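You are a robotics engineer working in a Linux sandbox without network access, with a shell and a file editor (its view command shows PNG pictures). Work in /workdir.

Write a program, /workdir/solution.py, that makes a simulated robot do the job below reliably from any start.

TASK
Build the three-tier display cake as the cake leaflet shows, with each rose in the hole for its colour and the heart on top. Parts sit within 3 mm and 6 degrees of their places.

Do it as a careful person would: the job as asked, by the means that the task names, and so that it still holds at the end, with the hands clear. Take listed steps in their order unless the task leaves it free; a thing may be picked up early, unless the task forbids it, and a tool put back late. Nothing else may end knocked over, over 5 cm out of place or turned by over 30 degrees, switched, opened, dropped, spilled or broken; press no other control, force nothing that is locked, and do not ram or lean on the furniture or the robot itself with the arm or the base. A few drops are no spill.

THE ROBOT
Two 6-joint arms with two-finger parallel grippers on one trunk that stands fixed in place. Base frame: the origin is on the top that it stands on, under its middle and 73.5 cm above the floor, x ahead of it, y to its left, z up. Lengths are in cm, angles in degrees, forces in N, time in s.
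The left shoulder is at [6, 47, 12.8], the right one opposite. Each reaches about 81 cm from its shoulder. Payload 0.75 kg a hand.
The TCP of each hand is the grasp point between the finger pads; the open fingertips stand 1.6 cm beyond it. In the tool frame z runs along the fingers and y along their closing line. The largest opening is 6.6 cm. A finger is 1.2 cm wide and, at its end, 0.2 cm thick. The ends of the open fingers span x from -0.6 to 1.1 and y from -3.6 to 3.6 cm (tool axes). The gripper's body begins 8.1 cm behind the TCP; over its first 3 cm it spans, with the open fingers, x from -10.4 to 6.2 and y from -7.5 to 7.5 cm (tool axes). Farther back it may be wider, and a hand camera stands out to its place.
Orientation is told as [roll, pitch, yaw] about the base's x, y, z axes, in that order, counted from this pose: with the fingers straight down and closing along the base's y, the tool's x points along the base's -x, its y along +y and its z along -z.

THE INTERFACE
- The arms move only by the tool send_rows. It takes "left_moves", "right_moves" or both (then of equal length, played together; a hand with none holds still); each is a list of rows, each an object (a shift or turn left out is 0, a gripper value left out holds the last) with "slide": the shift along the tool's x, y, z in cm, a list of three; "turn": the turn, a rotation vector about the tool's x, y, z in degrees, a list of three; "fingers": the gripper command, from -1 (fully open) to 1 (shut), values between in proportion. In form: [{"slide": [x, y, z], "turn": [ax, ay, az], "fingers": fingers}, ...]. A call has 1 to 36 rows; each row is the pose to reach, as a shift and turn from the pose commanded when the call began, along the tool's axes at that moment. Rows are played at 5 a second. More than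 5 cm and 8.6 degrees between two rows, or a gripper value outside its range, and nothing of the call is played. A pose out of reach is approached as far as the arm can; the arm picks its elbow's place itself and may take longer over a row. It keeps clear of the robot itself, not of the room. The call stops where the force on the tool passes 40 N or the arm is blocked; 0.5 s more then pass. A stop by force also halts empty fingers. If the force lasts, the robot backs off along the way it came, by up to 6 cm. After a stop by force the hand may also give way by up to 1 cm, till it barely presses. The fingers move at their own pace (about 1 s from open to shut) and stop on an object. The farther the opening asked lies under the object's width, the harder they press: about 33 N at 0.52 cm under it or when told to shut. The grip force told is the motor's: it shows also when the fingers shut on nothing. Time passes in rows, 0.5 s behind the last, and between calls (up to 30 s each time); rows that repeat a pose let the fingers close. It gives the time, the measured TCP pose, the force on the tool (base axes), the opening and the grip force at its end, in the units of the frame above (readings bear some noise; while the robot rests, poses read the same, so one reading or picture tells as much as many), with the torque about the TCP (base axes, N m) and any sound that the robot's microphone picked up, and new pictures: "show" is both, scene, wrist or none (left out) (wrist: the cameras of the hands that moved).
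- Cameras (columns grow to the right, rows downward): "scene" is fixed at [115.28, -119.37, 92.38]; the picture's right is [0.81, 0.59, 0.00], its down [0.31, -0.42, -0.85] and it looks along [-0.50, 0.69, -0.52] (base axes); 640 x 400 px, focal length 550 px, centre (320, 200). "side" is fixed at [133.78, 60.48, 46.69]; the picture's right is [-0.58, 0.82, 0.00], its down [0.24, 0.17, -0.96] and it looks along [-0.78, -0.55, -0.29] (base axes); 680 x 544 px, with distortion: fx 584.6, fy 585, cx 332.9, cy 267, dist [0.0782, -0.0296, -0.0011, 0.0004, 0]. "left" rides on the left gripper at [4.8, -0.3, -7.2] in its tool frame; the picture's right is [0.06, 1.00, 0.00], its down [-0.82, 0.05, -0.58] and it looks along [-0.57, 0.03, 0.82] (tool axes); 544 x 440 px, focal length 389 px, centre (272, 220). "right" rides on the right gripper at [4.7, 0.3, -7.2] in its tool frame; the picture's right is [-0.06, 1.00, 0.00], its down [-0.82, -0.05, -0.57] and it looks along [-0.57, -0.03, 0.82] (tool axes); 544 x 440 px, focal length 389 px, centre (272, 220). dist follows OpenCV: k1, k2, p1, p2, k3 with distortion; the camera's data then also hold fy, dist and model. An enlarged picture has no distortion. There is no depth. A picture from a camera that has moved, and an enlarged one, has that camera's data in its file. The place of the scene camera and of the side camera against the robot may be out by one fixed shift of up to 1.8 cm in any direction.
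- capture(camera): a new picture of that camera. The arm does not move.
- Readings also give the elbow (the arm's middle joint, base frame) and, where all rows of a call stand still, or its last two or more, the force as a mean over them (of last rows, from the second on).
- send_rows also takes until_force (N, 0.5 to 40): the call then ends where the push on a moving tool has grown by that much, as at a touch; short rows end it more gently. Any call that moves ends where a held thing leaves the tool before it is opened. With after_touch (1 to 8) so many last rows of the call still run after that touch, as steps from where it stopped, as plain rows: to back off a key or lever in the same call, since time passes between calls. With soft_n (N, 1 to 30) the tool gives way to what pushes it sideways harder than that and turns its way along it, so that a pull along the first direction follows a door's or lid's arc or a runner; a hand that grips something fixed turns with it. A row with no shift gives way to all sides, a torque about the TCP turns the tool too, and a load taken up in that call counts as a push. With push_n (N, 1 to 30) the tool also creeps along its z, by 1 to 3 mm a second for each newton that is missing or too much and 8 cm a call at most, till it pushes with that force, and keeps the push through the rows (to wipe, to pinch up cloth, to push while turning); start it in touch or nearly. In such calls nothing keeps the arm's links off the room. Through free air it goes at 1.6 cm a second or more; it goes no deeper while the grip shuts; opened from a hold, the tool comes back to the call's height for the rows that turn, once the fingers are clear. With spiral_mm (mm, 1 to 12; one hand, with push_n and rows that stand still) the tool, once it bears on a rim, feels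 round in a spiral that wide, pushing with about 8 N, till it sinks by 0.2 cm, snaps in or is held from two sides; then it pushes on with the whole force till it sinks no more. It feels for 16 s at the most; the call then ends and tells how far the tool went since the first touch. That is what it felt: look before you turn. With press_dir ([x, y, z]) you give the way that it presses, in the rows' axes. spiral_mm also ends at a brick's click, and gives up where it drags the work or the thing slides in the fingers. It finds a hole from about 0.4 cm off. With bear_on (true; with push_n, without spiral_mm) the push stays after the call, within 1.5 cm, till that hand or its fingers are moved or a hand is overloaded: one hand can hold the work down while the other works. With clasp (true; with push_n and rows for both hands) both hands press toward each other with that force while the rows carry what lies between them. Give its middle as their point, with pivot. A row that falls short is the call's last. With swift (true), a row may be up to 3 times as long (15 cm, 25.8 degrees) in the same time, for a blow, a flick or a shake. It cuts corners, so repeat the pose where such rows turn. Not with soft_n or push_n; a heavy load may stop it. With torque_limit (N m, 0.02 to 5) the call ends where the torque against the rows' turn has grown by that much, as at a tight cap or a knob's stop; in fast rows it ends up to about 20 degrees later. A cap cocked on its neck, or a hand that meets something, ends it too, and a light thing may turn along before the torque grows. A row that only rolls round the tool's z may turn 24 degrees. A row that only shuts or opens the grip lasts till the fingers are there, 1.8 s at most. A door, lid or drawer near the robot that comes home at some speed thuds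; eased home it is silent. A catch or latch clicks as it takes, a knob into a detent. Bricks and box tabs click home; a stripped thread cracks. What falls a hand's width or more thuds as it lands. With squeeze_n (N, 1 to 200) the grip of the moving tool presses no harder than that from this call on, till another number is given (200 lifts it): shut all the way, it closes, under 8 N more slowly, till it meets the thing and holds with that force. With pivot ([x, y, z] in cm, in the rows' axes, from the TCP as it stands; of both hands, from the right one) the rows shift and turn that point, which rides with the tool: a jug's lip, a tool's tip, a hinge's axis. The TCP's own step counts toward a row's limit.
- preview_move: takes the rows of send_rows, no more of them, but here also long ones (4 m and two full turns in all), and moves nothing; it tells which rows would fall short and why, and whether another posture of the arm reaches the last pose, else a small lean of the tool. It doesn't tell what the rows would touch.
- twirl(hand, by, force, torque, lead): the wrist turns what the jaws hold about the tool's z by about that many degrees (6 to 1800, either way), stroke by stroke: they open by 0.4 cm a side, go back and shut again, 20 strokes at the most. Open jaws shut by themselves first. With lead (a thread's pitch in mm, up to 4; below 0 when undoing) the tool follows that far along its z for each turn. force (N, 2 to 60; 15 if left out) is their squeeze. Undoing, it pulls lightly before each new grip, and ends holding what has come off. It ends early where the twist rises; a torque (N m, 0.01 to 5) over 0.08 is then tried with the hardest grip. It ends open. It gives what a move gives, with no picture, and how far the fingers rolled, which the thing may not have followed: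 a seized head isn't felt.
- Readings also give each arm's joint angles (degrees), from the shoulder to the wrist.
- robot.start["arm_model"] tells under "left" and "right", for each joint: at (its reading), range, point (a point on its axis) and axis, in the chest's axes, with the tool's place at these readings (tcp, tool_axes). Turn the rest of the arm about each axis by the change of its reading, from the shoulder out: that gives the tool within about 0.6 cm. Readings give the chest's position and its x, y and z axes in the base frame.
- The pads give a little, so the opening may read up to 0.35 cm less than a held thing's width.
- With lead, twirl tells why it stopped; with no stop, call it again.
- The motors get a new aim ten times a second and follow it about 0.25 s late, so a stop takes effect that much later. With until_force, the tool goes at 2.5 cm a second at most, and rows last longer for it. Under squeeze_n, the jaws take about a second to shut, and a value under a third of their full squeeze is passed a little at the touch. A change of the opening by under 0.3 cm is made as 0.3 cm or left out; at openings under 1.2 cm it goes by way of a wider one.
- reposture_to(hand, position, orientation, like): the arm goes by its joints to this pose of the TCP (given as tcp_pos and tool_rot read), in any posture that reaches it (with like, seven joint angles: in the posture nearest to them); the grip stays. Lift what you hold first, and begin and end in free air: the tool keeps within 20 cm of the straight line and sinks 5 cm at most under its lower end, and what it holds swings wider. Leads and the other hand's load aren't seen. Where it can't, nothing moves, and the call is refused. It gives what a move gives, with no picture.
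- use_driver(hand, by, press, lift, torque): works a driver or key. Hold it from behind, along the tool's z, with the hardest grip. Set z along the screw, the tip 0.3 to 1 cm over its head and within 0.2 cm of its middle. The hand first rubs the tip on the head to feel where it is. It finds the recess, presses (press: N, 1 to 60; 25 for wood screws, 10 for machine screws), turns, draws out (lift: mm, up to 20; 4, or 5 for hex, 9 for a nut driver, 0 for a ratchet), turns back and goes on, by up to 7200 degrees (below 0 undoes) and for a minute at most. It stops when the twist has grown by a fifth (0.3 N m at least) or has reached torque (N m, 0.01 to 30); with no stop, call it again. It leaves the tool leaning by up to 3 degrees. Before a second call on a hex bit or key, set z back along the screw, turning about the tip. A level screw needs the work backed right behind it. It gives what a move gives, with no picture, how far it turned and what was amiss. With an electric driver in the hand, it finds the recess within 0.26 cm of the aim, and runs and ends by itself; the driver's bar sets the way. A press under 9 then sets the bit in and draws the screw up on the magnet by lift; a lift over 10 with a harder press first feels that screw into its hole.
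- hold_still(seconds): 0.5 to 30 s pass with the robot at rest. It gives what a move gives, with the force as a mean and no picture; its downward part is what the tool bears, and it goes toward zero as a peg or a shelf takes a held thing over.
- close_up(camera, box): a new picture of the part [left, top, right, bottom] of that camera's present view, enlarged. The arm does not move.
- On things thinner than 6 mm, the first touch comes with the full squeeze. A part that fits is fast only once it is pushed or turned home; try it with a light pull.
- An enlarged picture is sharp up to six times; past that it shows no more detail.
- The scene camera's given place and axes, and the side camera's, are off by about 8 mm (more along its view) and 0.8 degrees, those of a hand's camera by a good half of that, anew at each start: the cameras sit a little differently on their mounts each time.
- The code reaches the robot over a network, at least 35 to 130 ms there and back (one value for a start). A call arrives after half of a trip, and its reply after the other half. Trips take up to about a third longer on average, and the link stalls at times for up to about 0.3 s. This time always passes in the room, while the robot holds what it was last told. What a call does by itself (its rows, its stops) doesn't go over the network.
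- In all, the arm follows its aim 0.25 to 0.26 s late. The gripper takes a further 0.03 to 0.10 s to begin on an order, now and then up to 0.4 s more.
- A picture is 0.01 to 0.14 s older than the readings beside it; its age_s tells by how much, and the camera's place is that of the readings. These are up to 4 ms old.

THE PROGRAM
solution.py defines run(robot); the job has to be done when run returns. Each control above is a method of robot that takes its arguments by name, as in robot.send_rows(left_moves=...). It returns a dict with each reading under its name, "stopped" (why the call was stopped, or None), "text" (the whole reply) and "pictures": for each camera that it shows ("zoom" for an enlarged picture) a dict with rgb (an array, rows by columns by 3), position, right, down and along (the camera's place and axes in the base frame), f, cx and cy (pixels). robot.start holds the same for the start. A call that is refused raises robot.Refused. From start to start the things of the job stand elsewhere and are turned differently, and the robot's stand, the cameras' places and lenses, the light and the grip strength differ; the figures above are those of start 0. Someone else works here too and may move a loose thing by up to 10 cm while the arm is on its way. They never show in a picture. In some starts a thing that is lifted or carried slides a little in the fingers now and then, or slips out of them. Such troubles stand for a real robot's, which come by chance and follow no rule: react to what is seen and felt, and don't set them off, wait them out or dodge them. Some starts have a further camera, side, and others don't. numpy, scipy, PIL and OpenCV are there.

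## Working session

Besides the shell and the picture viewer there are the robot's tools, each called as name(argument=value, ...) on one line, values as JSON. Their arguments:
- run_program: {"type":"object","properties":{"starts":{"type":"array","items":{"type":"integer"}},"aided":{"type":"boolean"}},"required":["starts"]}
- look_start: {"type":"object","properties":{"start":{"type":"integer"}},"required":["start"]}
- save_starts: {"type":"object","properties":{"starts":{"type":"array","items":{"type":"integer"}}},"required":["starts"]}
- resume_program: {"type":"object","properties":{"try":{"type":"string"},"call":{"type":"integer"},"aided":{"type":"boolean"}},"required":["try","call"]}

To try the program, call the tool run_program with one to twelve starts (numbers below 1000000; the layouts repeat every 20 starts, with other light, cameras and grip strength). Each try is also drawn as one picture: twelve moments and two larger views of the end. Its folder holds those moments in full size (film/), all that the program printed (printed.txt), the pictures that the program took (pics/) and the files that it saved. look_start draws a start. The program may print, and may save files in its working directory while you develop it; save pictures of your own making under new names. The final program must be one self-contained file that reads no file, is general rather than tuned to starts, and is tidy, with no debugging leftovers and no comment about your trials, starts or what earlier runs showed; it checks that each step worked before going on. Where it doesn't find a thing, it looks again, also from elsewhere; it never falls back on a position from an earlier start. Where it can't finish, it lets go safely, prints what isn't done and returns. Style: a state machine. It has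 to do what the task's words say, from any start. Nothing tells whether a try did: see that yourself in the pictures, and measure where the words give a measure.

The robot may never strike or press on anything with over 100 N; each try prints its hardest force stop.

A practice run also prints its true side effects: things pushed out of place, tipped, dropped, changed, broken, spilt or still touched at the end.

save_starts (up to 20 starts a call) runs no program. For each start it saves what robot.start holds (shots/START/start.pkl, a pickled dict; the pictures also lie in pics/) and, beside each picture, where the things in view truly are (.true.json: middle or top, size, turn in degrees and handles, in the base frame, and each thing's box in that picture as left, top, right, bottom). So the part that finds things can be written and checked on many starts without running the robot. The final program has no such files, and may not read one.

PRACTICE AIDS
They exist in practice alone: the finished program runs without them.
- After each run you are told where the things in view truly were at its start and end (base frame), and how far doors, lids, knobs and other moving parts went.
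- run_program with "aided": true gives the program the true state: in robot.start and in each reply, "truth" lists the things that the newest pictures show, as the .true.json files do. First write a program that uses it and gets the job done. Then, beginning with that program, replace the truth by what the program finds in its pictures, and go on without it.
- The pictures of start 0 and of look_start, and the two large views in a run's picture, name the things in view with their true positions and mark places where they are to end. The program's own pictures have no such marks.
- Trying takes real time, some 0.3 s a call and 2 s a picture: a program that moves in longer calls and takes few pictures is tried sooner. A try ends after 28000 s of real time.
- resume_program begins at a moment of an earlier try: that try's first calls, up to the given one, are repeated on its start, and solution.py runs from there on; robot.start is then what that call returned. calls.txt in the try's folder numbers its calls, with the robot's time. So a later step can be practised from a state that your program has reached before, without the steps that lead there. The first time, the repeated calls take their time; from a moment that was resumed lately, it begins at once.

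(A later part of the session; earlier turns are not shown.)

```bash
cd /workdir && cat src/50_reach.py src/55_calibration.py src/60_arm.py
```

```text
# ---------------------------------------------------------------------------------------------- reach and clearance

SHOULDERS = {"left": np.array([6.0, 47.0, 12.8]), "right": np.array([6.0, -47.0, 12.8])}
UPPER_ARM, FOREARM, WRIST_TO_TCP, ELBOW_BEND = 30.594, 30.0, 20.0, 11.31
JOINT_LOW, JOINT_HIGH = np.array([-130, -90, 20, -170, 7, -170]), np.array([130, 68, 165, 170, 123, 170])
JOINT_RESERVE = np.array([5, 3, 12, 8, 6, 8])
FINGERS_DOWN = np.diag([-1.0, 1.0, -1.0])
CAMERA_IN_TOOL, CAMERA_LOOKS = np.array([4.75, 0, -7.2]), unit([-0.57, 0, 0.82])
FULL_OPENING = 6.6


def links(shoulder, q):
    """The elbow, the wrist and the tool's pose for joint angles."""
    q = np.moveaxis(np.asarray(q, float), -1, 0)
    waist = spin(2, q[0])
    forearm = waist @ spin(1, q[1] + q[2])
    rot = forearm @ spin(2, q[3]) @ spin(1, q[4]) @ spin(2, q[5])
    elbow = shoulder + UPPER_ARM * (waist @ spin(1, q[1] + ELBOW_BEND))[..., 2]
    wrist = elbow + FOREARM * forearm[..., 2]
    return elbow, wrist, pose(wrist + WRIST_TO_TCP * rot[..., 2], rot)


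def joints_for(shoulder, tool, least_bend=0.1):
    """The joint angles for tool poses.  A wrist that lies too far out is drawn in till the elbow has the least bend."""
    w = tool[..., :3, 3] - WRIST_TO_TCP * tool[..., :3, 2] - shoulder
    far = np.clip(length(w), 1, length(UPPER_ARM * heading(0) + FOREARM * heading(least_bend)))
    bend = np.degrees(np.arccos((far ** 2 - UPPER_ARM ** 2 - FOREARM ** 2) / (2 * UPPER_ARM * FOREARM)))
    lean = np.degrees(np.arctan2(length(w[..., :2]), w[..., 2])
                      - np.arccos((far ** 2 + UPPER_ARM ** 2 - FOREARM ** 2) / (2 * UPPER_ARM * far)))
    m = np.swapaxes(spin(2, bearing(w)) @ spin(1, lean + bend), -1, -2) @ tool[..., :3, :3]
    return np.stack([bearing(w), lean - ELBOW_BEND, bend + ELBOW_BEND, bearing(m[..., 2]), angle_between(m[..., 2], UP),
                     bearing(m[..., 2, :] * [-1, 1, 1])], -1)


def spare_travel(q):
    """How far the joints are from their limits, in units of the reserve that a plan should keep."""
    return (np.minimum(q - JOINT_LOW, JOINT_HIGH - q) / JOINT_RESERVE).min(-1)


def tool_rot(azimuth, tilt, roll=0.0):
    """The fingers lean from straight down toward an azimuth; with no roll the camera is under the hand."""
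    return spin(2, azimuth) @ spin(1, -np.asarray(tilt)) @ FINGERS_DOWN @ spin(2, roll)


def finger_balls(opening):
    """Balls (x, y, z, radius in the tool's axes) that cover the two fingers."""
    balls = []
    for back in (0, 0.5, 1.1, 1.8, 2.7, 3.7, 4.8, 6.0):
        xs = np.linspace(0.05 - 0.36 * back, 0.95 + 0.2 * back, 3)
        ys = (0.05,) if back == 0 else (0.05 + 0.1 * back, 0.12 + 0.44 * back)
        balls += [(x, side * (opening / 2 + y), 1.55 - back, 0.05) for x in xs for y in ys for side in (1, -1)]
    return np.array(balls)


def palm_balls(opening):
    """Balls that cover the rest of the hand."""
    balls = [(x, side * (opening / 2 + y), z, 1.2) for x, z in ((1.9, -5.3), (-1.3, -5.6), (1.5, -7.4)) for y in (1.6, 3.0)
             for side in (1, -1)]
    balls += [(x, y, -9.7, 1.9) for x in (-0.7, 1.0) for y in np.linspace(-6, 6, 7)]
    balls += [(5.2, 0, -8.0, 1.3), (4.0, 0, -10.0, 1.2), (-5.0, 0, -13.0, 2.2)]
    balls += [(x, y, z, 1.4) for x, z in ((-9.3, -11.0), (-7.9, -10.0), (-6.6, -9.1), (-7.4, -12.5)) for y in (-1.1, 1.1)]
    return np.array(balls + [(0, 0, z, 3.8) for z in (-13.5, -16.5, -20)])


@functools.cache
def body_balls(kind):
    """Balls that cover a part, in its own axes."""
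    shape = SHAPES[kind]
    balls = []
    for x, y, z0, z1, r in shape.drums:
        if r < 1.5:
            inset = min(r, (z1 - z0) / 2)
            balls += [(x, y, z, r) for z in np.linspace(z0 + inset, z1 - inset, int((z1 - z0) / r) + 1)]
        else:
            balls += [(*(r * out[:2]), z, 0.1) for out in heading(np.arange(0, 360, 15)) for z in (z0, z1)]
    if shape.blocks:
        balls += [(*corner, 0.05) for corner in shape.edges[::3, 0]]
    return np.array(balls)


def moved_balls(at, balls):
    points = apply(at, balls[:, :3])
    return np.concatenate([points, np.broadcast_to(balls[:, 3:], points.shape[:-1] + (1,))], -1)


class Table:
    """The table top with the arms' bases on it, as something to keep clear of."""

    kind, middle, radius = "table", np.zeros(3), np.inf

    @staticmethod
    def distance(points, within=np.inf):
        out = np.hypot(points[..., 0] - SHOULDERS["left"][0], np.abs(points[..., 1]) - SHOULDERS["left"][1])
        return np.minimum(points[..., 2], np.maximum(out - 11, points[..., 2] - 18))


def clearance(balls, bodies, enough=3.0):
    """For each set of balls the least gap to the bodies, up to `enough`."""
    points, radii = balls[..., :3], balls[..., 3]
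    least = np.full(len(balls), float(enough))
    middles = (points.max(-2) + points.min(-2)) / 2
    spans = (length(points - middles[:, None]) + radii).max(-1)
    for body in bodies:
        near = (length(middles - body.middle) - spans - body.radius < least) & (least > -0.5)
        if near.any():
            gaps = body.distance(points[near], enough + radii[near]) - radii[near]
            least[near] = np.minimum(least[near], gaps.min(-1))
    return least


def finger_clearance(tools, opening, bodies, enough):
    """The fingers' gap at tool poses.  They may come closer to the table and the board, which a touch doesn't move."""
    balls = moved_balls(tools, finger_balls(opening))
    firm = [body for body in bodies if body.kind in ("table", "board")]
    return np.minimum(clearance(balls, firm, enough) + 0.15, clearance(balls, [b for b in bodies if b not in firm], enough))

# ---------------------------------------------------------------------------------------------- calibration

class Calibration:
    """What an arm's readings miss, learnt from where pictures show its hand to be.

    The values are the joints' offsets, a step of the arm's base and a step of the tool.
    """

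    USUAL = np.r_[np.zeros(12), -0.155, np.zeros(5)]
    DEVIATION = np.array([0.9, 0.3, 0.4, 2.6, 1.4, 2.5, 1.6, 1.6, 0.15, 0.25, 0.3, 0.01, 0.04, 0.04, 0.05, 0.12, 0.08, 0.01])
    UNEXPLAINED = spread(0.03, 0.09)

    def __init__(self, shoulder):
        self.shoulder = shoulder
        self.sightings = {}
        self.take(self.USUAL)
        self.doubt = np.diag(self.DEVIATION ** 2)

    def take(self, values):
        self.values = values
        self.base, self.tip = pose(self.shoulder + values[6:9], turn(values[9:12])), pose(values[12:15], turn(values[15:]))

    def links(self, q):
        elbow, wrist, tool = links(np.zeros(3), q + self.values[:6])
        return apply(self.base, elbow), apply(self.base, wrist), self.base @ tool @ self.tip

    def joints_for(self, tool, *least_bend):
        return joints_for(np.zeros(3), inverse(self.base) @ tool @ inverse(self.tip), *least_bend) - self.values[:6]

    def tools(self, q):
        """The tool's poses at sets of joints, and how they change with the values."""
        values, poses = self.values, []
        for step in np.vstack([1e-3 * np.eye(len(values)), np.zeros(len(values))]):
            self.take(values + step)
            poses.append(self.links(q)[2])
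        return poses[-1], np.stack([steps_between(poses[-1], other) * 1e3 for other in poses[:-1]], -1)

    def hand(self, q):
        """The hand at one set of joints, with its doubt."""
        (at,), (rates,) = self.tools(q[None])
        return Thing(at, rates @ self.doubt @ rates.T + 2 * self.UNEXPLAINED)

    def learn(self, q, at, firmness):
        """Takes in a pose of the tool, with the inverse of its covariance.  It replaces one at like joints."""
        self.sightings[tuple(q // 3)] = q, at, firmness @ np.linalg.inv(np.eye(6) + self.UNEXPLAINED @ firmness)
        q, seen, firmness = map(np.array, zip(*self.sightings.values()))
        weight, prior = np.ones(len(q)), np.diag(self.DEVIATION ** -2)
        for repeat in range(4):
            expected, rates = self.tools(q)
            error = steps_between(expected, seen)
            if repeat:
                weight = 1 / (1 + np.einsum("ni,nij,nj->n", error, firmness, error) / 15)
            pull = np.swapaxes(rates, 1, 2) @ (firmness * weight[:, None, None])
            self.doubt = np.linalg.inv(prior + (pull @ rates).sum(0))
            self.take(self.values + self.doubt @ (np.einsum("nij,nj->i", pull, error) + prior @ (self.USUAL - self.values)))

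# ---------------------------------------------------------------------------------------------- the arms

FRICTION_LAG = np.array([0.30, 0.62, 0.40, 0.15, 0.17, 0.30])  # how far each joint trails its aim when it moves
LEAST_STEP = np.array([0.3, 0.4, 0.35, 0.3, 0.3, 0.4])  # a joint that breaks loose jumps about so far
LANDING_SPREAD = np.array([0.12, 0.17, 0.15, 0.12, 0.12, 0.15])
MOST_SAG = np.array([0.6, 1.0, 1.0, 0.8, 0.8, 0.8])  # how far an aim may be corrected; more would lean on something
LIFTS = ((3, 0), (6, 0), (6, 3), (10, 2), (15, 5), (21, 8), (28, 12))  # ways up and toward the shoulder, for detours
JOINT_SETS = np.array(list(itertools.product((False, True), repeat=6)))[1:]


class Interrupted(Exception):
    """A move ended early, or what was to be done can't go on as planned."""


class Arm:
    """One arm.  `q` are the joints as read, `aim` the joints as commanded, `hand` is where the tool truly is."""

    def __init__(self, robot, side):
        self.robot, self.side, self.shoulder = robot, side, SHOULDERS[side]
        self.signs = np.array([-1, 1, 1, -1, 1, -1] if side == "left" else [1] * 6)  # of the joints' readings
        self.calibration, self.correction = Calibration(self.shoulder), np.eye(4)
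        self.hand, self.held = Thing(np.eye(4)), None
        self.note(robot.start)
        self.mount = inverse(links(self.shoulder, self.q)[2]) @ camera_pose(robot.start["pictures"][side])
        self.extra_sag, self.opening_asked = np.zeros(6), FULL_OPENING
        self.aim, self.aim_known = self.q - self.sag(self.q), False

    def note(self, reply):
        rot = Rotation.from_euler("xyz", reply[self.side + "_tool_rot"], degrees=True).as_matrix() @ FINGERS_DOWN
        self.q = joints_for(self.shoulder, pose(reply[self.side + "_tcp_pos"], rot))
        self.is_twisted = np.abs(np.delete(reply[self.side + "_joint angles"], 2) * self.signs - self.q).max() > 6
        self.opening = reply[self.side + "_gripper_width"]
        self.hand.at = self.tool_at(self.q)
        return reply

    def believe(self, hand):
        """Takes the hand's present pose and doubt as given, also for the poses near it."""
        self.correction = hand.at @ inverse(self.calibration.links(self.q)[2])
        self.hand.at, self.hand.doubt = hand.at, hand.doubt

    def picture(self):
        return self.robot.capture(camera=self.side)["pictures"][self.side]

    def is_shut(self):
        return self.opening < 0.15

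    def is_laden(self):
        return self.held is not None and self.held.kind in TIER_TOP

    def tool_at(self, q):
        return self.correction @ self.calibration.links(q)[2]

    def joints_for(self, tool):
        return self.calibration.joints_for(inverse(self.correction) @ tool)

    def nearest_joints(self, tool, least_bend=8):
        """The joints for a pose of the tool, or for the nearest one that the arm can take."""
        return np.clip(self.calibration.joints_for(inverse(self.correction) @ tool, least_bend), JOINT_LOW - 2, JOINT_HIGH + 2)

    def balls(self, q, opening):
        """Balls that cover the hand (without its fingers) and the forearm at sets of joints."""
        elbow, wrist, tool = self.calibration.links(q)
        along = wrist[..., None, :] + (elbow - wrist)[..., None, :] * np.linspace(0.15, 1, 7)[:, None]
        forearm = np.concatenate([along, np.full(along.shape[:-1] + (1,), 3.8)], -1)
        return np.concatenate([moved_balls(tool, palm_balls(opening)), forearm], -2)

    def fingers(self):
        """The kinds of the two fingers and their poses in the tool's axes."""
        return [(kind, pose([0, side * self.opening / 2, 0])) for kind, side in (("finger+", 1), ("finger-", -1))]

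    def bodies(self):
        """The arm as it stands now."""
        upper_arm = np.linspace([*self.shoulder, 5], [*self.calibration.links(self.q)[0], 5], 6)
        return [Cloud(np.vstack([self.balls(self.q, self.opening), upper_arm]))] + [
            Body(kind, self.hand.at @ at) for kind, at in self.fingers()]

    def gaps(self, q, bodies, enough):
        """The least gap of the arm, and of what it holds, to the bodies at each set of joints."""
        tools, opening = self.tool_at(q), max(self.opening, self.opening_asked)
        balls = [self.balls(q, opening), moved_balls(tools, finger_balls(opening)[::3])]
        if self.held:
            balls.append(moved_balls(tools @ self.held.offset, body_balls(self.held.kind)))
        return clearance(np.concatenate(balls, -2), [body for body in bodies if body is not self.held], enough)

    def route(self, goal, bodies, margin=2.5):
        """Joint angles that lead clear of the bodies to the goal, or None.  Near its ends the margin is less."""
        ends = np.array([self.q, goal])
        end_places, end_gaps = self.tool_at(ends)[:, :3, 3], self.gaps(ends, bodies, margin)

        def is_free(start, end):
            q = np.linspace(start, end, int(np.abs((end - start) * [1, 1, 0.8, 0.4, 0.4, 0.25]).max() / 1.5) + 3)
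            tools = self.tool_at(q)
            needed = (end_gaps - 0.15 + 0.3 * length(tools[:, None, :3, 3] - end_places)).min(1)
            if self.is_laden() and angle_between((tools @ self.held.offset)[:, :3, 2], UP).max() > 25:
                return False
            return (self.gaps(q, bodies, margin) >= np.minimum(needed, margin - 0.01)).all()

        if is_free(*ends):
            return [goal]
        lifted = []
        for q in ends:
            tool, inward = self.tool_at(q), -heading(q[0])
            options = self.joints_for(np.array([raised(tool, rise * UP + back * inward) for rise, back in LIFTS]))
            lifted.append([q] + [option for option in options if spare_travel(option) > 0 and is_free(q, option)])
        paths = [[a, b] for a in lifted[0] for b in lifted[1]]
        paths += [[a, (a + b) / 2 - [0, up, 0, 0, 0, 0], b] for a, b in paths for up in (10, 25)]
        paths.sort(key=lambda path: np.abs(np.diff([self.q, *path, goal], axis=0)).max(1).sum())
        for _ in range(150):
            a, b = (options[RANDOM.integers(len(options))] for options in lifted)
            paths.append([a, (a + b) / 2 + RANDOM.normal([0, -15, 0, 0, 0, 0], [25, 15, 20, 30, 25, 30]), b])
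        for path in paths:
            if spare_travel(path[1]) > -0.1 and all(is_free(a, b) for a, b in zip(path, path[1:])):
                path = [self.q, *path, goal]
                return [b for a, b in zip(path, path[1:]) if np.abs(a - b).max() > 1e-6]
        return None

    def sag(self, q):
        """How far the joints give under the weight of the arm and its load."""
        upper, fore = np.sin(np.radians([q[1] + ELBOW_BEND, q[1] + q[2]]))
        out, sideways, _ = spin(2, -q[0]) @ links(self.shoulder, q)[2][:3, 2]
        return np.array([0, 0.6 + upper - 0.2 * out, 0.55 + 0.3 * out, -0.55 * sideways * fore, 0.05, 0]) + self.extra_sag

    def take_known_aim(self, q):
        """Goes to a posture by the joints, which also tells what pose later rows are counted from."""
        tool = links(self.shoulder, q)[2]
        orientation = Rotation.from_matrix(tool[:3, :3] @ FINGERS_DOWN).as_euler("xyz", degrees=True)
        like = np.insert(q * self.signs, 2, 0)
        self.note(self.robot.reposture_to(hand=self.side, position=tool[:3, 3].tolist(), orientation=orientation.tolist(),
                                          like=like.tolist()))
        self.aim, self.aim_known, self.extra_sag = q, True, np.zeros(6)

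    def send(self, aims, pace=1.0, rest=1, **options):
        """Plays joint aims as rows; a pace under 1 makes the rows shorter."""
        rows = []
        for start, end in zip([self.aim] + list(aims), aims):
            tools = links(self.shoulder, np.linspace(start, end, 9))[2]
            way = length(np.diff(tools[:, :3, 3], axis=0)).max() * 8 / 4.2
            swing = length(steps_between(tools[:-1], tools[1:])[:, 3:]).max() * 8 / 8.0
            count = int(max(way, swing, np.abs(end - start).max() / 12) / pace) + 1
            rows += list(np.linspace(start, end, count + 1)[1:])
        rows += [rows[-1]] * rest
        while rows:
            now, rows = rows[:22], rows[22:]
            steps = inverse(links(self.shoulder, self.aim)[2]) @ links(self.shoulder, now)[2]
            fingers = float(np.clip(1 - 2 * self.opening_asked / FULL_OPENING, -1, 1))
            moves = [{"slide": s[:3, 3].tolist(), "turn": turn_of(s[:3, :3]).tolist(), "fingers": fingers} for s in steps]
            reply = self.note(self.robot.send_rows(**{self.side + "_moves": moves}, **options))
            self.aim = now[-1]
            if reply["stopped"] or self.is_twisted:
                self.aim, self.aim_known = self.q - self.sag(self.q), False
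                raise Interrupted(f"the {self.side} arm: {reply['stopped'] or 'it has taken another posture'}")

    def follow(self, path, pace=1.0, in_touch=False):
        """Moves through joint angles, aiming ahead for weight and friction, and learns from where it lands."""
        aims = []
        self.extra_sag *= 1 - min(np.abs(path[-1] - self.q).max() / 60, 0.5)
        for start, end in zip([self.q] + list(path), path):
            moving = np.clip((end - start) / 0.15, -1, 1)
            aims += [q - self.sag(q) + FRICTION_LAG * moving for q in (start, end)]
        self.send(aims, pace)
        if not in_touch:
            self.extra_sag = np.clip(self.extra_sag + 0.5 * np.abs(moving) * (self.q - end), -MOST_SAG, MOST_SAG)

    def slide(self, shift, pace=0.5, in_touch=False):
        """Moves the tool straight, without turning it."""
        tools = [raised(self.hand.at, shift * share) for share in np.linspace(0, 1, int(length(shift) / 2.5) + 2)[1:]]
        self.follow(self.nearest_joints(np.array(tools)), pace, in_touch)

    def fine_step(self, goal, point, tolerance):
        """Joints that bring a point of the tool nearest to its goal when as few joints as needed break loose.

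        The tolerance is a covariance of the step.  It also returns the present error in units of the tolerance.
        """
        wanted = self.nearest_joints(goal) - self.q
        tools = self.tool_at(self.q + wanted / 2 + np.vstack([np.zeros(6), 0.01 * np.eye(6)])) @ pose(point)
        rates = np.linalg.solve(np.linalg.cholesky(tolerance), steps_between(tools[[0] * 6], tools[1:]).T / 0.01)
        error, options = rates @ wanted, []
        for chosen in JOINT_SETS:
            step = np.linalg.solve((rates * chosen).T @ (rates * chosen) + 0.3 * np.eye(6), (rates * chosen).T @ error + 0.3 * wanted)
            step = np.sign(step) * np.maximum(np.abs(step), LEAST_STEP) * chosen
            options.append((((error - rates @ step) ** 2).sum() + ((rates * chosen * LANDING_SPREAD) ** 2).sum(), step))
        return self.q + min(options, key=lambda option: option[0])[1], length(error)

    def settle(self, goal, point, tolerance, tries=10):
        """Corrects the tool's pose till it is within the tolerance; returns the error left, in units of it."""
        for attempt in range(tries + 1):
            q, error = self.fine_step(goal, point, tolerance)
            if error < 1 + 0.1 * attempt or attempt == tries:
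                return error
            self.follow([q], 0.3)

    def press(self, goal, point, tolerance):
        """Like settle, where the tool may touch something: it only insists on the height, and not for long."""
        sag = self.extra_sag.copy()
        for _ in range(3):
            self.follow([self.fine_step(goal, point, tolerance)[0]], 0.15)
            if (apply(self.hand.at, point) - apply(goal, point))[2] < 0.25:
                break
        self.extra_sag = sag

    def set_fingers(self, opening, **options):
        self.opening_asked = min(opening, FULL_OPENING)
        self.send([self.aim], rest=6, **options)
```

```bash
cd /workdir && cat src/65_scene.py
```

```text
# ---------------------------------------------------------------------------------------------- the scene

KIT = {"bottom": 1, "middle": 1, "top": 1, **SMALL_PARTS}
USUAL_BOARD, USUAL_LEAFLET = pose([45, 0, 0]), pose([29, 0, 0])
NAMES = {kind: kind for kind in SHAPES} | {tier: tier + " tier" for tier in TIER_TOP} | {rose: rose + " rose" for rose in ROSES}
WHOLE_TABLE = [(48, -27, 2), (48, 0, 2), (48, 27, 2)]


def flat_spread(shift, angle):
    """The doubt of something that lies flat on the table."""
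    return spread([shift, shift, 0.001], [0.001, 0.001, angle])


def fit_mount(mount, views):
    """The camera's pose in the tool's axes, from its views of the fingers, which are given in those axes."""
    camera = Thing(mount)
    for reaches in ((40, 28, 18, 10), (8, 5, 3)):
        start, camera.at, camera.doubt = camera.at, mount, spread(0.4, 0.5)
        for view, fingers in views:
            view.bearer, view.offset = camera, np.eye(4)
            adjust([view], fingers, [camera], reaches, start=[start])
            start = camera.at
    return camera.at


def presence(body, views, others):
    """How much of a body the views show where it should be, and how much of it they show to be something else."""
    points, labels = probes_of(body.kind)
    shown = absent = 0
    for view in views:
        if view.may_show(body) and (weight := view.detail(body)):
            sight = ((apply(inverse(body.at), view.eye) - body.shape.middle) @ SIGHT_LINES.T).argmax()
            chances = view.chances_in_sight(apply(body.at, points[sight, :INNER_PROBES]), set(others) - {body})
            own = (chances[:, body.labels].sum(1) + chances[np.arange(INNER_PROBES), labels[sight]]).mean() / 2
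            shown, absent = shown + weight * own, absent + weight * ((chances.sum(1) - chances[:, FINGER]).mean() - own)
    return shown, absent


def hole_shows(part, views, others):
    """Whether the views show the hole bare in which a part should sit."""
    points = apply(part.seat.at, 0.25 * heading(np.arange(0, 360, 60)) + SUNK[part.kind] * UP)
    label = RINGS[part.kind][1] if part.kind in RINGS else BORE
    return sum(view.detail(part) * view.chances_in_sight(points, set(others) - {part})[:, label].mean() for view in views) > 0.6


def turn_by_feet(tier, views, others):
    """The turn about its axis that puts a tier's feet where the views show feet; 0 unless that is clear."""
    angles = np.arange(0, 360, 5)
    ring = apply(tier.at, three(length(tier.shape.drums[-1, :2]), 180)[0] @ np.swapaxes(spin(2, angles), 1, 2) + 0.3 * UP)
    votes = np.zeros(len(angles))
    for view in views:
        toward = unit((view.eye - tier.middle) * [1, 1, 0])
        front = spin(2, np.array([-40, -15, 15, 40])) @ toward * 0.9
        points = (ring[:, None] + front).reshape(-1, 3)
        pixels = view.project(points)
        far, label, _ = cast_all([other for other in others if view.may_show(other)] + view.screens(), view.eye, view.rays(pixels))
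        seen = view.shows(points) & ((far > length(points - view.eye)) | (label == FOOT))
        votes += (seen * (view.chances_at(pixels[None])[0][:, [FOOT, PLATE, KNOB]] @ [1, 0.7, 0.7] - 0.25)).reshape(len(angles), -1).mean(1)
    votes = votes.reshape(3, -1).sum(0)
    return angles[votes.argmax()] if votes.max() > max(votes[0], 0) + 0.25 else 0


class Scene:
    """What is known of the things on the table, and the looking that keeps it true."""

    def __init__(self, robot, arms):
        self.robot, self.arms = robot, arms
        self.camera = View(robot.start["pictures"]["scene"])
        self.board = Body("board", USUAL_BOARD)
        self.bodies, self.strayed, self.lost_at = [self.board], [], []

    def of_kind(self, *kinds):
        return [body for body in self.bodies if body.kind in kinds]

    def missing(self):
        return [kind for kind, count in KIT.items() for _ in range(count - len(self.of_kind(kind)))]

    def zoom(self, point, half):
        """The scene camera's enlarged view of what lies within about `half` of a point."""
        camera, point = self.camera, np.asarray(point, float)
        reach = np.clip(half * camera.f / length(point - camera.eye) / camera.size[1], 1 / 12, 0.45) * camera.size
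        centre = np.clip(camera.project(point), reach, camera.size - reach)
        box = np.round(np.r_[centre - reach, centre + reach]).astype(int).tolist()
        view = View(self.robot.close_up(camera="scene", box=box)["pictures"]["zoom"], camera)
        view.obstacles = [body for arm in self.arms for body in arm.bodies()]
        return view

    def hand_view(self, arm):
        view = View(arm.picture(), arm.hand, arm.mount)
        view.riders = [(kind, inverse(arm.mount) @ at) for kind, at in arm.fingers()]
        view.obstacles = [body for other in self.arms if other is not arm for body in other.bodies()]
        view.arm, view.q, view.is_sure = arm, arm.q, len(arm.calibration.sightings) > 3
        return view

    def find_board(self):
        """Finds the board, the leaflet and the scene camera's true pose; tells whether it did."""
        view, told, trials = self.zoom(USUAL_BOARD[:3, 3], 42), self.camera.at, []
        view.ride_on(None)
        for shift in itertools.product((0, -2.5, 2.5), (0, -2.5, 2.5), (0,)):
            board = Body("board", raised(USUAL_BOARD, shift), flat_spread(2.5, 0.001))
            view.at, view.doubt = told, spread(1.5, 0.8)
            outlines = adjust([view], [board], [view, board], (12, 8, 5, 3), start=[rough_camera(view, [board])])
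            trials.append((agreement(outlines), len(trials), view.at, board.at))
            if trials[-1][0] > 0.5:
                break
        fit, _, view.at, self.board.at = max(trials)
        self.camera.at, self.camera.doubt, self.board.doubt = view.at, spread(0.5, 0.3), flat_spread(0.1, 0.1)
        self.find_leaflet(view)
        return fit > 0.2

    def find_leaflet(self, view):
        leaflet = Body("leaflet", USUAL_LEAFLET, flat_spread(6, 8))
        adjust([view], [leaflet], [leaflet], (50, 35, 24, 16, 10, 6, 4), self.bodies)
        self.bodies = [body for body in self.bodies if body.kind != "leaflet"] + [leaflet]

    def loosen(self, body, slack=1.0):
        """Allows for what may have happened to a body since it was last seen."""
        if body.is_held():
            hand = body.bearer.at
            axes = lever(body.middle - apply(hand, PAD)) @ np.kron(np.eye(2), hand[:3, :3])
            body.doubt = axes @ spread([0.15 * slack, 0.05, 0.15 * slack], np.array([2, 4, 2]) * slack) @ axes.T
        elif body.seat:
            body.doubt = spread(0.02 * slack, 0.2 * slack)
        elif body.kind in ("bottom", "leaflet", "board"):
            body.doubt = body.doubt + flat_spread(0.06 * slack, 0.4 * slack)
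        else:
            body.doubt = body.doubt + spread(0.06 * slack, 1.5 * slack)

    def other_poses(self, body, views):
        """Poses that a body may have instead of the one it is thought to have."""
        if body.is_held():
            hand = body.bearer.at
            return [nudged(body.at, np.r_[0, 0, 0, angle * hand[:3, 1]], apply(hand, PAD)) for angle in (-70, -45, -20, 20, 45, 70)]
        if body.kind not in SMALL_PARTS:
            return [body.at @ pose(rot=spin(2, angle)) for angle in (-40, -20, 20, 40, 60) if body.kind in TIER_TOP]
        poses = Search(views, set(self.bodies) - {body}).likely_poses(body.kind, body.middle + [[-3.5], [3.5]])
        return poses + [body.at @ pose(7.6 * UP, spin(0, 180))] * (body.kind == "pillar")

    def refit(self, body, views, poses=None):
        """Fits a body afresh with all that it bears, from several poses.  It stays unless one is clearly better."""
        group = [other for other in self.bodies if body in other.chain()]

        def merit():
            shown, absent = presence(body, views, self.bodies)
            return self.fit_of(group, views)[0] + 0.5 * (shown - absent) / (shown + absent + 0.3)

        poses = [body.at] + self.other_poses(body, views) if poses is None else poses
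        trials = [(max(merit() + 0.15, 0.4), -1, body.at, body.doubt)]
        self.loosen(body, 4 if body.is_held() else 15)
        doubt = body.doubt
        for at in poses:
            body.at, body.doubt = at, doubt
            adjust(views, group, [body], (22, 14, 9, 6, 4), self.bodies)
            trials.append((merit(), len(trials), body.at, body.doubt))
        body.at, body.doubt = max(trials)[2:]

    def fit_of(self, bodies, views, outlines=None):
        """The share of some bodies' outlines that lies on edges, and how many points of them the views show well."""
        outlines = outlines or [outline.seek(4) for outline in outlines_of(views, bodies, self.bodies)]
        weighed = [(outline, outline.view.detail(outline.body)) for outline in outlines if outline.body in bodies]
        count = sum(weight * len(outline.own) for outline, weight in weighed)
        return sum(weight * outline.matched().sum() for outline, weight in weighed) / (count + 5), count

    def is_amiss(self, body, views, outlines=None, beyond_doubt=False):
        """Whether the views speak against a body being where it is thought to be."""
        shown, absent = presence(body, views, self.bodies) if body.kind in KIT else (1, 0)
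        fit, count = self.fit_of([body], views, outlines)
        if beyond_doubt:
            return absent > max(0.35, 4 * shown) or (body.kind in TIER_TOP and count > 20 * body.radius and fit < 0.12)
        return absent > max(0.3, shown) or (count > 12 * body.radius and fit < 0.2)

    def lose(self, body):
        """Forgets a body and all that it bears.  The cake itself is kept, to be found again as a whole."""
        print(f"The {NAMES[body.kind]} is not where it was.")
        self.lost_at.append(body.middle)
        for arm in self.arms:
            arm.held = None if arm.held is body else arm.held
        if body.kind == "bottom":
            self.strayed = [other for other in self.bodies if body in other.chain()]
        self.bodies = [other for other in self.bodies if body not in other.chain()]

    def look(self, arms, point=None, half=7, in_touch=False):
        """Takes pictures from the hands, and of a point with the scene camera, and brings what they show up to date."""
        for arm in arms:
            arm.believe(arm.calibration.hand(arm.q))
            if arm.held and arm.is_shut():
                self.lose(arm.held)
            if in_touch or arm.is_laden():
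                arm.hand.doubt = arm.hand.doubt + spread(0.12, 0.35)
        views = [self.hand_view(arm) for arm in arms] + ([] if point is None else [self.zoom(point, half)])
        shown = [body for body in self.bodies if any(view.may_show(body) for view in views)]
        movable = [body for body in shown if body is not self.board and not (body.seat and body.kind in SMALL_PARTS)]
        for body in movable:
            self.loosen(body)
        self.camera.doubt = self.camera.doubt + spread(0.005, 0.005)
        lookers = [arm.hand for arm in arms] + [self.camera]
        before = [(item, item.offset, item.doubt) for item in lookers + movable]
        starts = [self.rough_hand(view, shown) for view in views[:len(arms)]]
        outlines = adjust(views, shown, lookers + movable, (12, 7, 4, 3), start=starts)
        if amiss := [body for body in movable if self.is_amiss(body, views, outlines)]:
            for item, offset, doubt in before:
                item.offset, item.doubt = offset, doubt
            sound = [body for body in shown if not set(amiss) & set(body.chain())]
            outlines = adjust(views, sound, lookers + [body for body in movable if body in sound], (12, 7, 4, 3), shown, starts)
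        for part in shown:
            if part.seat and part.kind in SMALL_PARTS and hole_shows(part, views, shown):
                part.leave_seat()
                amiss.append(part)
        for body in sorted(amiss, key=lambda body: -body.radius):
            if body in self.bodies and self.is_amiss(body, views):
                self.refit(body, views)
                if not body.is_held() and self.is_amiss(body, views, beyond_doubt=True):
                    self.lose(body)
        for tier in set(self.of_kind("top")) & set(shown):
            if not tier.seat and (angle := turn_by_feet(tier, views, self.bodies)):
                tier.at, tier.doubt = tier.at @ pose(rot=spin(2, wrap(angle, 120))), spread(0.1, [1, 1, 5])
                adjust(views, [tier], [tier], (6, 4, 3), shown)
        for arm, view, (_, at, doubt) in zip(arms, views, before):
            view.fit = agreement([outline for outline in outlines if outline.view is view])
            if view.fit < 0.25:
                arm.hand.at, arm.hand.doubt = at, doubt
            elif not in_touch and not arm.is_laden():
                arm.calibration.learn(arm.q, arm.hand.at, np.linalg.inv(arm.hand.doubt) - np.linalg.inv(doubt))
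            arm.believe(arm.hand)
            view.ride_on(None)
        return views

    @staticmethod
    def rough_hand(view, bodies):
        """Where a hand's fit is to begin: where it is thought to be, unless that is very doubtful."""
        hand = view.bearer
        to_eye = lever(view.eye - hand.middle)
        view.doubt = to_eye @ hand.doubt @ to_eye.T
        if np.trace(view.doubt[:3, :3]) < 0.1 and np.trace(view.doubt[3:, 3:]) < 0.8:
            return hand.at
        return rough_camera(view, bodies) @ inverse(view.offset)

    def search(self, views, kinds):
        """Looks through views for missing things of some kinds."""
        for view in views:
            if view.arm:
                view.at = view.arm.calibration.links(view.q)[2] @ view.arm.mount
        large = [body for body in self.of_kind("leaflet", *TIER_TOP) if not body.bearer]
        for body in large:
            self.loosen(body, 3)
        adjust(views, self.bodies, [self.camera] + large, (8, 5, 3))
        search = Search(views, self.bodies)
        for kind in kinds:
            while kind in self.missing() and (body := search.find(kind)):
                if kind == "bottom" and self.strayed:
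                    self.bodies, cake, self.strayed = self.bodies + self.strayed, self.strayed[0], []
                    cake.at = body.at
                    self.refit(cake, views, body.at @ pose(rot=spin(2, np.arange(0, 360, 60))))
                    search = Search(views, self.bodies)
                else:
                    self.bodies.append(body)
```

```bash
cd /workdir && cat src/70_plan.py
```

```text
# ---------------------------------------------------------------------------------------------- places

SUNK = {"pillar": 1.8, "red": 1.67, "pink": 1.67, "yellow": 1.67, "heart": 1.76, "middle": 0.7, "top": 0.7}
PILLAR_RISE = 4.0  # from a tier's top to the feet of the next
SYMMETRY = {"heart": 6, "middle": 3, "top": 3}  # how many turns of a part about its axis fit its place
LEAFLET_STEPS = [("bottom", ("pillar",)), ("bottom", ("pink", "red")), ("bottom", ("middle",)), ("middle", ("pillar",)),
                 ("middle", ("yellow",)), ("middle", ("top",)), ("top", ("heart",))]


class Place(Thing):
    """Where a part of some kind can be put on a bearer.  `sunk` is how deep it goes in; at 0 it only lies there."""

    def __init__(self, kind, bearer, offset, sunk):
        super().__init__(bearer.at @ offset, bearer=bearer)
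        self.kind, self.sunk, self.final = kind, sunk, bearer.kind in TIER_TOP
        self.turns = 1 if kind in SYMMETRY and not sunk else SYMMETRY.get(kind, len(SPINS))
        self.drops = (0, 1.0) if kind in ROSES and self.final else (0,)  # a stem that is well in slides home by itself

    def holds(self, body):
        """Whether a body sits in this place, as far as pictures can tell."""
        if body.kind != self.kind:
            return False
        at = inverse(self.at) @ body.at
        turned = wrap(bearing(at[:3, 0]), 360 / SYMMETRY[self.kind]) if self.kind in SYMMETRY else 0
        tilt_limit = 14 if self.kind in ROSES else 5
        middle = np.array([0, 0, 2.7]) if self.kind in ROSES else body.shape.middle
        return length(apply(at, middle) - middle) < 0.27 and angle_between(at[:3, 2], UP) < tilt_limit and abs(turned) < 6


@functools.cache
def places_on(tier, kind):
    """The places on a tier for a kind of part."""
    if kind == "heart":
        offsets = [UP * (KNOB_TOP[tier.kind] - SUNK[kind])]
    elif kind in TIER_TOP:
        offsets = [UP * (TIER_TOP[tier.kind] + PILLAR_RISE)]
    else:
        offsets = HOLES[tier.kind][kind] + UP * (TIER_TOP[tier.kind] - SUNK[kind])
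    return [Place(kind, tier, pose(offset), SUNK[kind]) for offset in offsets]


def resting_places(kind, board, bodies):
    """Where a part can be put down to be taken anew: free bores of the racks first, then free spots to lie on."""
    loose = [body for body in bodies if body.kind not in ("table", "board")]

    def room(points):
        return np.min([body.distance(apply(board.at, points), 9) for body in loose], 0)

    if kind in SMALL_PARTS:
        bores = np.array([(x, y + offset, top) for x, y, _, _, top, radius, offsets in RACKS for offset in offsets
                          if (radius > 0.5) == (kind == "pillar")])
        for bore in bores[room(bores) > 2]:
            yield Place(kind, board, pose(bore - SUNK[kind] * UP), SUNK[kind])
    shape = SHAPES[kind]
    spots = np.array(list(itertools.product(np.arange(-17, 19, 1.0), np.arange(-50, 51, 1.0), [0])))
    beyond = np.maximum(np.maximum(MAT_X[0] - spots[:, 0], spots[:, 0] - MAT_X[1]), np.abs(spots[:, 1]) - MAT_Y[1])
    spots[:, 2] = np.where(beyond < 0, BOARD_TOP, 0)
    racks = np.min([length(np.maximum(np.abs(spots[:, :2] - (x, y)) - (wide, long), 0)) for x, y, wide, long, *_ in RACKS], 0)
    free = np.minimum.reduce([room(spots + UP), racks + 1, np.abs(beyond - 0.4) + 1]) - shape.radius
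    free[apply(board.at, spots)[:, 0] > 62] = 0
    worth = np.minimum(free, 3) - 0.02 * np.abs(spots[:, 1]) - 0.5 * (beyond > 0)
    rest = pose(shape.half[0] * UP, spin(1, 90)) @ pose(-shape.middle) if kind in SMALL_PARTS else pose()
    for _ in range(14):
        best = np.where(free > 0.7, worth, -np.inf).argmax()
        if free[best] > 0.7:
            free[length(spots - spots[best]) < 7] = 0
            for angle in range(0, 360 if kind in SMALL_PARTS else 120, 30):
                yield Place(kind, board, pose(spots[best], spin(2, angle)) @ rest, 0)


# ---------------------------------------------------------------------------------------------- grasps

PAD = np.array([0.45, 0, 1.0])  # where the fingers are to bear on a part, in the tool's axes
SPINS = np.arange(0, 360, 10)
TILTS = (-120, -100, -80, -67, -60, -53, -45, -35, -20, 0, 15, 27, 36, 43, 50, 56, 62, 68, 75, 82, 90, 105, 120, 140, 160)
FINGER_ROOM = 0.3  # the least between each open finger and the part
STAND_OFF = 4.5  # how far the hand keeps from a grasp before and after it
FINGER_GAP, HAND_GAP = 0.3, 1.0  # the gaps to other things that count as one unit of safety


@dataclasses.dataclass
class Grip:
    """A way to pinch a part about a centre (y, z), with the closing line leaning out of the part's level.

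    The hand can turn about that line (tilts) and about the part's axis (spins).  The pads lie `short` of the centre.
    """

    centre: tuple
    width: float
    worth: float = 0
    lean: float = 0
    short: float = 0
    spins: tuple = tuple(SPINS)
    tilts: tuple = TILTS

    def tools(self, tilt):
        """The tool's poses in the part's axes, for all spins."""
        pad = pose([-self.short * np.sign(tilt), *self.centre], spin(0, self.lean) @ tool_rot(0, tilt))
        return pose(rot=spin(2, SPINS)) @ pad @ pose(-PAD)


ROSE_GRIPS = [Grip((0, 2.9), 2.6), *(Grip((0, 2.75), 2.6, -0.5, lean, tilts=TILTS[3:19]) for lean in (20, -20)),
              *(Grip((0, 1.85), 3.7, -0.7, lean, tilts=(90,)) for lean in (90, -90))]
GRIPS = {
    "pillar": [Grip((0, 3.5), 1.8, 0.2), Grip((0, 4.2), 1.8)],
    "heart": [Grip((0, 4.4), 0.62, 0.3, spins=(90, 270)), Grip((0, 4.9), 4.5, 0.1, spins=(0, 180)),
              Grip((0, 4.9), 4.5, 0, 0, 0.45, (0, 180)),
              *(Grip((0.56 * side, 4.44), 3.8, -0.3, 45 * side, 0.45, (0, 180)) for side in (1, -1))],
    "middle": [Grip((0, 6.4), 1.74, tilts=TILTS[9:19])], "top": [Grip((0, 5.8), 1.74, tilts=TILTS[9:19])],
    **dict.fromkeys(ROSES, ROSE_GRIPS)}


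class Grasps:
    """The ways to hold a kind of part: a table of tool poses in the part's axes, by grip and tilt and then by spin."""

    def __init__(self, kind):
        rows = [(grip, tilt) for grip in GRIPS[kind] for tilt in grip.tilts]
        self.kind, self.widths = kind, np.array([grip.width for grip, _ in rows])
        self.tools = np.array([grip.tools(tilt) for grip, tilt in rows])
        self.allowed = np.array([np.isin(SPINS, grip.spins) for grip, _ in rows])
        self.worth = np.array([grip.worth - 0.006 * abs(tilt - 48) for grip, tilt in rows])[:, None]

    def safety(self, arm, at, bodies, allowed=True):
        """For each grasp on a part at a pose how safe the arm's posture is; 1 is ample, under 0 it can't be."""
        tools = at @ self.tools
        result = np.where(allowed, spare_travel(arm.joints_for(tools)), -1)
        for width in np.unique(self.widths):
            some = (result > 0) & (self.widths == width)[:, None]
            if some.any():
                result[some] = tool_safety(arm, tools[some], width + 2 * FINGER_ROOM, bodies, Body(self.kind, at))
        return result

    def at_place(self, arm, place, bodies):
        """For each grasp how safely the part can be put in a place, at the best of its turns there."""
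        table = np.max([self.safety(arm, raised(place.at, drop * UP), bodies) - 0.1 * drop for drop in place.drops], 0)
        return np.max([np.roll(table, shift, 1) for shift in range(0, len(SPINS), len(SPINS) // place.turns)], 0)

    def best(self, *tables):
        """The index of the best grasp for all of the tables, and its least safety."""
        least = np.min(tables, 0)
        merit = np.minimum(least, 1.2) + 0.1 * np.sum(tables, 0) + self.worth * np.clip(least, 0, 1)
        index = np.unravel_index(merit.argmax(), merit.shape)
        return index, least[index]


grasps_of = functools.cache(Grasps)


def tool_safety(arm, tools, opening, bodies, part):
    """How safe the arm is at tool poses where its open fingers stand about a part."""
    q = arm.joints_for(tools)
    result = np.minimum(spare_travel(q), spare_travel(arm.joints_for(raised(tools, 2 * UP))) + 0.5).clip(None, 2)
    some = result > 0
    result[some] = np.minimum(result[some], finger_clearance(tools[some], opening, bodies, 2 * FINGER_GAP) / FINGER_GAP)
    some = result > 0
    result[some] = np.minimum(result[some], clearance(arm.balls(q[some], opening), bodies + [part], 2 * HAND_GAP) / HAND_GAP)
    return result


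# ---------------------------------------------------------------------------------------------- planning

@dataclasses.dataclass
class Transfer:
    """A part that an arm is to take by a grasp (an index into the table) and put in a place."""

    arm: Arm
    part: Body
    place: Place
    grasp: tuple
    safety: float

    @property
    def tool(self):
        """The tool's pose in the part's axes."""
        return grasps_of(self.part.kind).tools[self.grasp]

    @property
    def width(self):
        return grasps_of(self.part.kind).widths[self.grasp[0]]


class Planner:
    """Chooses transfers among bodies as they lie now, or as they will lie later."""

    def __init__(self, arms, board, bodies):
        self.arms, self.board, self.bodies = arms, board, bodies
        self.picking, self.placing = functools.cache(self.picking), functools.cache(self.placing)

    def others(self, part):
        return [body for body in self.bodies if body is not part]

    def picking(self, arm, part):
        grasps = grasps_of(part.kind)
        table = grasps.safety(arm, part.at, self.others(part), grasps.allowed)
        return np.minimum(table, 2 - 0.35 * part.failures[arm.side])

    def placing(self, arm, place):
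        middle = apply(place.at, SHAPES[place.kind].middle)
        return grasps_of(place.kind).at_place(arm, place, [body for body in self.bodies if length(body.middle - middle) > 1.5])

    def direct(self, part, place):
        """The safest way to bring a part to a place in one go."""
        best = grasps_of(part.kind).best
        return max((Transfer(arm, part, place, *best(self.picking(arm, part), self.placing(arm, place))) for arm in self.arms),
                   key=lambda transfer: transfer.safety)

    def amended(self, transfer, tool):
        """The transfer by the best of the grasps that are like a pose of the tool."""
        arm, part, grasps = transfer.arm, transfer.part, grasps_of(transfer.part.kind)
        apart = length(turn_of((inverse(tool) @ part.at @ grasps.tools)[..., :3, :3].reshape(-1, 3, 3))).reshape(grasps.allowed.shape)
        like = grasps.allowed & (apart < 15) & (grasps.widths == transfer.width)[:, None]
        picking = np.minimum(grasps.safety(arm, part.at, self.others(part), like), 1.3) * (1 - apart.clip(0, 15) / 40)
        return Transfer(arm, part, transfer.place, *grasps.best(picking, self.placing(arm, transfer.place).clip(0.05)))

    def allotted(self, parts, places):
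        """Direct transfers that fill the places with parts of their kinds, shared out so that all are safest."""
        transfers = []
        for kind in sorted({place.kind for place in places}):
            table = [[self.direct(part, place) for place in places if place.kind == kind] for part in parts if part.kind == kind]
            if table:
                costs = [[-min(max(t.safety, 0), 1) ** 0.5 - 0.01 * t.safety for t in row] for row in table]
                transfers += [table[row][column] for row, column in zip(*linear_sum_assignment(costs))]
        return transfers

    def urgency(self, transfer, places):
        """How hard the transfer would be once the other places are filled."""
        grasps = grasps_of(transfer.part.kind)
        filled = self.others(transfer.part) + [Body(p.kind, p.at) for p in places if p is not transfer.place]
        later = grasps.best(self.picking(transfer.arm, transfer.part), grasps.at_place(transfer.arm, transfer.place, filled))
        return 0.01 * length(transfer.place.middle - transfer.arm.shoulder) - min(later[1], 1)

    def detour(self, part, place, then):
        """A transfer to a resting place from which the part can go on to its place, among the bodies of a later plan."""
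        grasps, best = grasps_of(part.kind), None
        takers = [arm for arm in self.arms if self.picking(arm, part).max() > 0]
        givers = [arm for arm in self.arms if then.placing(arm, place).max() > 0]
        if not takers or not givers:
            return None
        enough = min(1, max(self.picking(arm, part).max() for arm in takers) - 0.1,
                     max(then.placing(arm, place).max() for arm in givers) - 0.1)
        for rest in resting_places(part.kind, self.board, self.others(part) + then.others(part)):
            first = max((Transfer(arm, part, rest, *grasps.best(self.picking(arm, part), grasps.at_place(arm, rest, self.others(part))))
                         for arm in takers), key=lambda transfer: transfer.safety)
            if first.safety > (best.safety if best else 0):
                onward = [grasps.best(grasps.safety(arm, rest.at, then.others(part), grasps.allowed), then.placing(arm, place))[1]
                          for arm in givers]
                first.safety = min(first.safety, max(onward))
                best = first if first.safety > (best.safety if best else 0) else best
            if best and best.safety >= enough:
                break
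        return best

    def choose(self, parts, places):
        """The next transfer toward filling the places, or None."""
        transfers = self.allotted(parts, places)
        detours = None
        for needed in (0.7, 0.35, 0.02):
            safe = [transfer for transfer in transfers if transfer.safety >= needed]
            if safe:
                return max(safe, key=lambda transfer: self.urgency(transfer, places))
            if detours is None:
                pairs = [(t.part, t.place) for t in transfers]
                pairs += [(part, pairs[0][1]) for part in parts if pairs and part.kind == pairs[0][1].kind
                          and all(part is not other for other, _ in pairs)]
                detours = [detour for detour in (self.detour(part, place, self) for part, place in pairs) if detour]
            detour = max(detours, key=lambda transfer: transfer.safety, default=None)
            if detour and detour.safety >= needed and detour.safety > 0.2 + max(t.safety for t in transfers):
                return detour
        return None

    def foresee(self, steps, tiers):
        """A transfer that fetches a part early which the growing cake would put out of reach, or None.

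        `steps` are the leaflet's steps that are left, `tiers` the tiers that are in the cake.
        """
        loose = [body for body in self.bodies if body.kind in SUNK and not body.seat]
        cake, tiers = [body for body in self.bodies if body not in loose], dict(tiers)
        for index, (tier, kinds) in enumerate(steps):
            places = [place for kind in kinds for place in places_on(tiers[tier], kind)]
            waiting = [part for part in loose if any(part.kind in later for _, later in steps[index + 1:]) and part.kind not in kinds]
            if index and kinds != ("pillar",):
                then = Planner(self.arms, self.board, cake + waiting)
                for transfer in then.allotted(loose, places):
                    detour = transfer.safety < 0.6 and self.detour(transfer.part, transfer.place, then)
                    if detour and detour.safety > max(transfer.safety, 0.1) + 0.25:
                        return detour
            placed = [Body(place.kind, place.at) for place in places]
            cake, tiers = cake + placed, {**tiers, **{body.kind: body for body in placed}}
        return None

    def set_down(self, arm, places):
        """The first of some places in which the arm can put what it holds, or else the safest: the part's pose there."""
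        part, best = arm.held, (0, None)
        for place in places:
            turns = pose(rot=spin(2, np.arange(place.turns) * 360 / place.turns))
            poses = np.concatenate([raised(place.at, drop * UP) @ turns for drop in place.drops])
            tools = poses @ inverse(part.offset)
            safety = tool_safety(arm, tools, arm.opening + 2 * FINGER_ROOM, self.others(part), Body(part.kind, place.at))
            merit = np.minimum(safety, 1.3) - 0.2 * np.repeat(place.drops, place.turns)
            index = (merit - 0.002 * np.abs(arm.joints_for(tools) - arm.q).max(1)).argmax()
            if safety[index] > best[0]:
                best = safety[index], Thing(poses[index], bearer=place)
            if best[0] > (0.02 if place.final else 0.6):
                break
        return best[1]


def widest_opening(tool, width, bodies):
    """The opening that leaves the fingers as much room to a part between them as to the things about it."""
    rooms = np.array([1.0, 0.8, 0.65, 0.5, 0.4, FINGER_ROOM])
    gaps = [finger_clearance(tool[None], width + 2 * room, bodies, 2)[0] for room in rooms]
    return min(width + 2 * rooms[(np.minimum(rooms, gaps) + 0.25 * rooms).argmax()], FULL_OPENING)


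def way_out(arm, tool, bodies):
    """The freest straight way for the open hand from a pose, between back along the fingers and upward."""
    ways = unit([UP * share - tool[:3, 2] * (1 - share) for share in (0, 0.3, 0.6, 1)])
    merits = []
    for way in ways:
        tools = np.array([raised(tool, way * far) for far in (0.7, 1.4, 2.2, 3.2, STAND_OFF)])
        q = arm.joints_for(tools)
        merits.append(min(finger_clearance(tools, arm.opening_asked, bodies, 0.5).min(), spare_travel(q).min(),
                          clearance(arm.balls(q, arm.opening_asked), bodies, 1.5).min() / 3) - 0.03 * len(merits))
    return ways[np.argmax(merits)]


def viewpoints(arm, point, away, elevations, bodies, screens):
    """Joints, clear of the bodies, at which the hand's camera sees a point past the screens; the nearest come first."""
    count = 1500
    outward = (spin(2, RANDOM.uniform(0, 360, count)) @ spin(1, 90 - RANDOM.uniform(*elevations, count)))[..., 2]
    eyes = point + outward * RANDOM.uniform(away, 1.25 * away, (count, 1))
    roll = np.where(RANDOM.random(count) < 0.6, RANDOM.normal(0, 20, count), RANDOM.uniform(-180, 180, count))
    rot = tool_rot(bearing(-outward), angle_between(outward, UP), roll) @ spin(1, 27)
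    tools = pose(eyes - rot @ CAMERA_IN_TOOL, rot)
    q = arm.joints_for(tools)
    good = (spare_travel(q) > 1) & (np.abs(q[:, 3]) < 125) & (np.abs(tools[:, :2, 3] - [50, 0]) < [28, 60]).all(1)
    good[good] = arm.gaps(q[good], bodies, 3) > 2.8
    sight = np.linspace(point + 4 * outward[good], eyes[good], 12, axis=1)
    good[good] = clearance(np.pad(sight, ((0, 0), (0, 0), (0, 1))), screens, 1) > 0.8
    return sorted(q[good][:12], key=lambda joints: np.abs(joints - arm.q).max())
```

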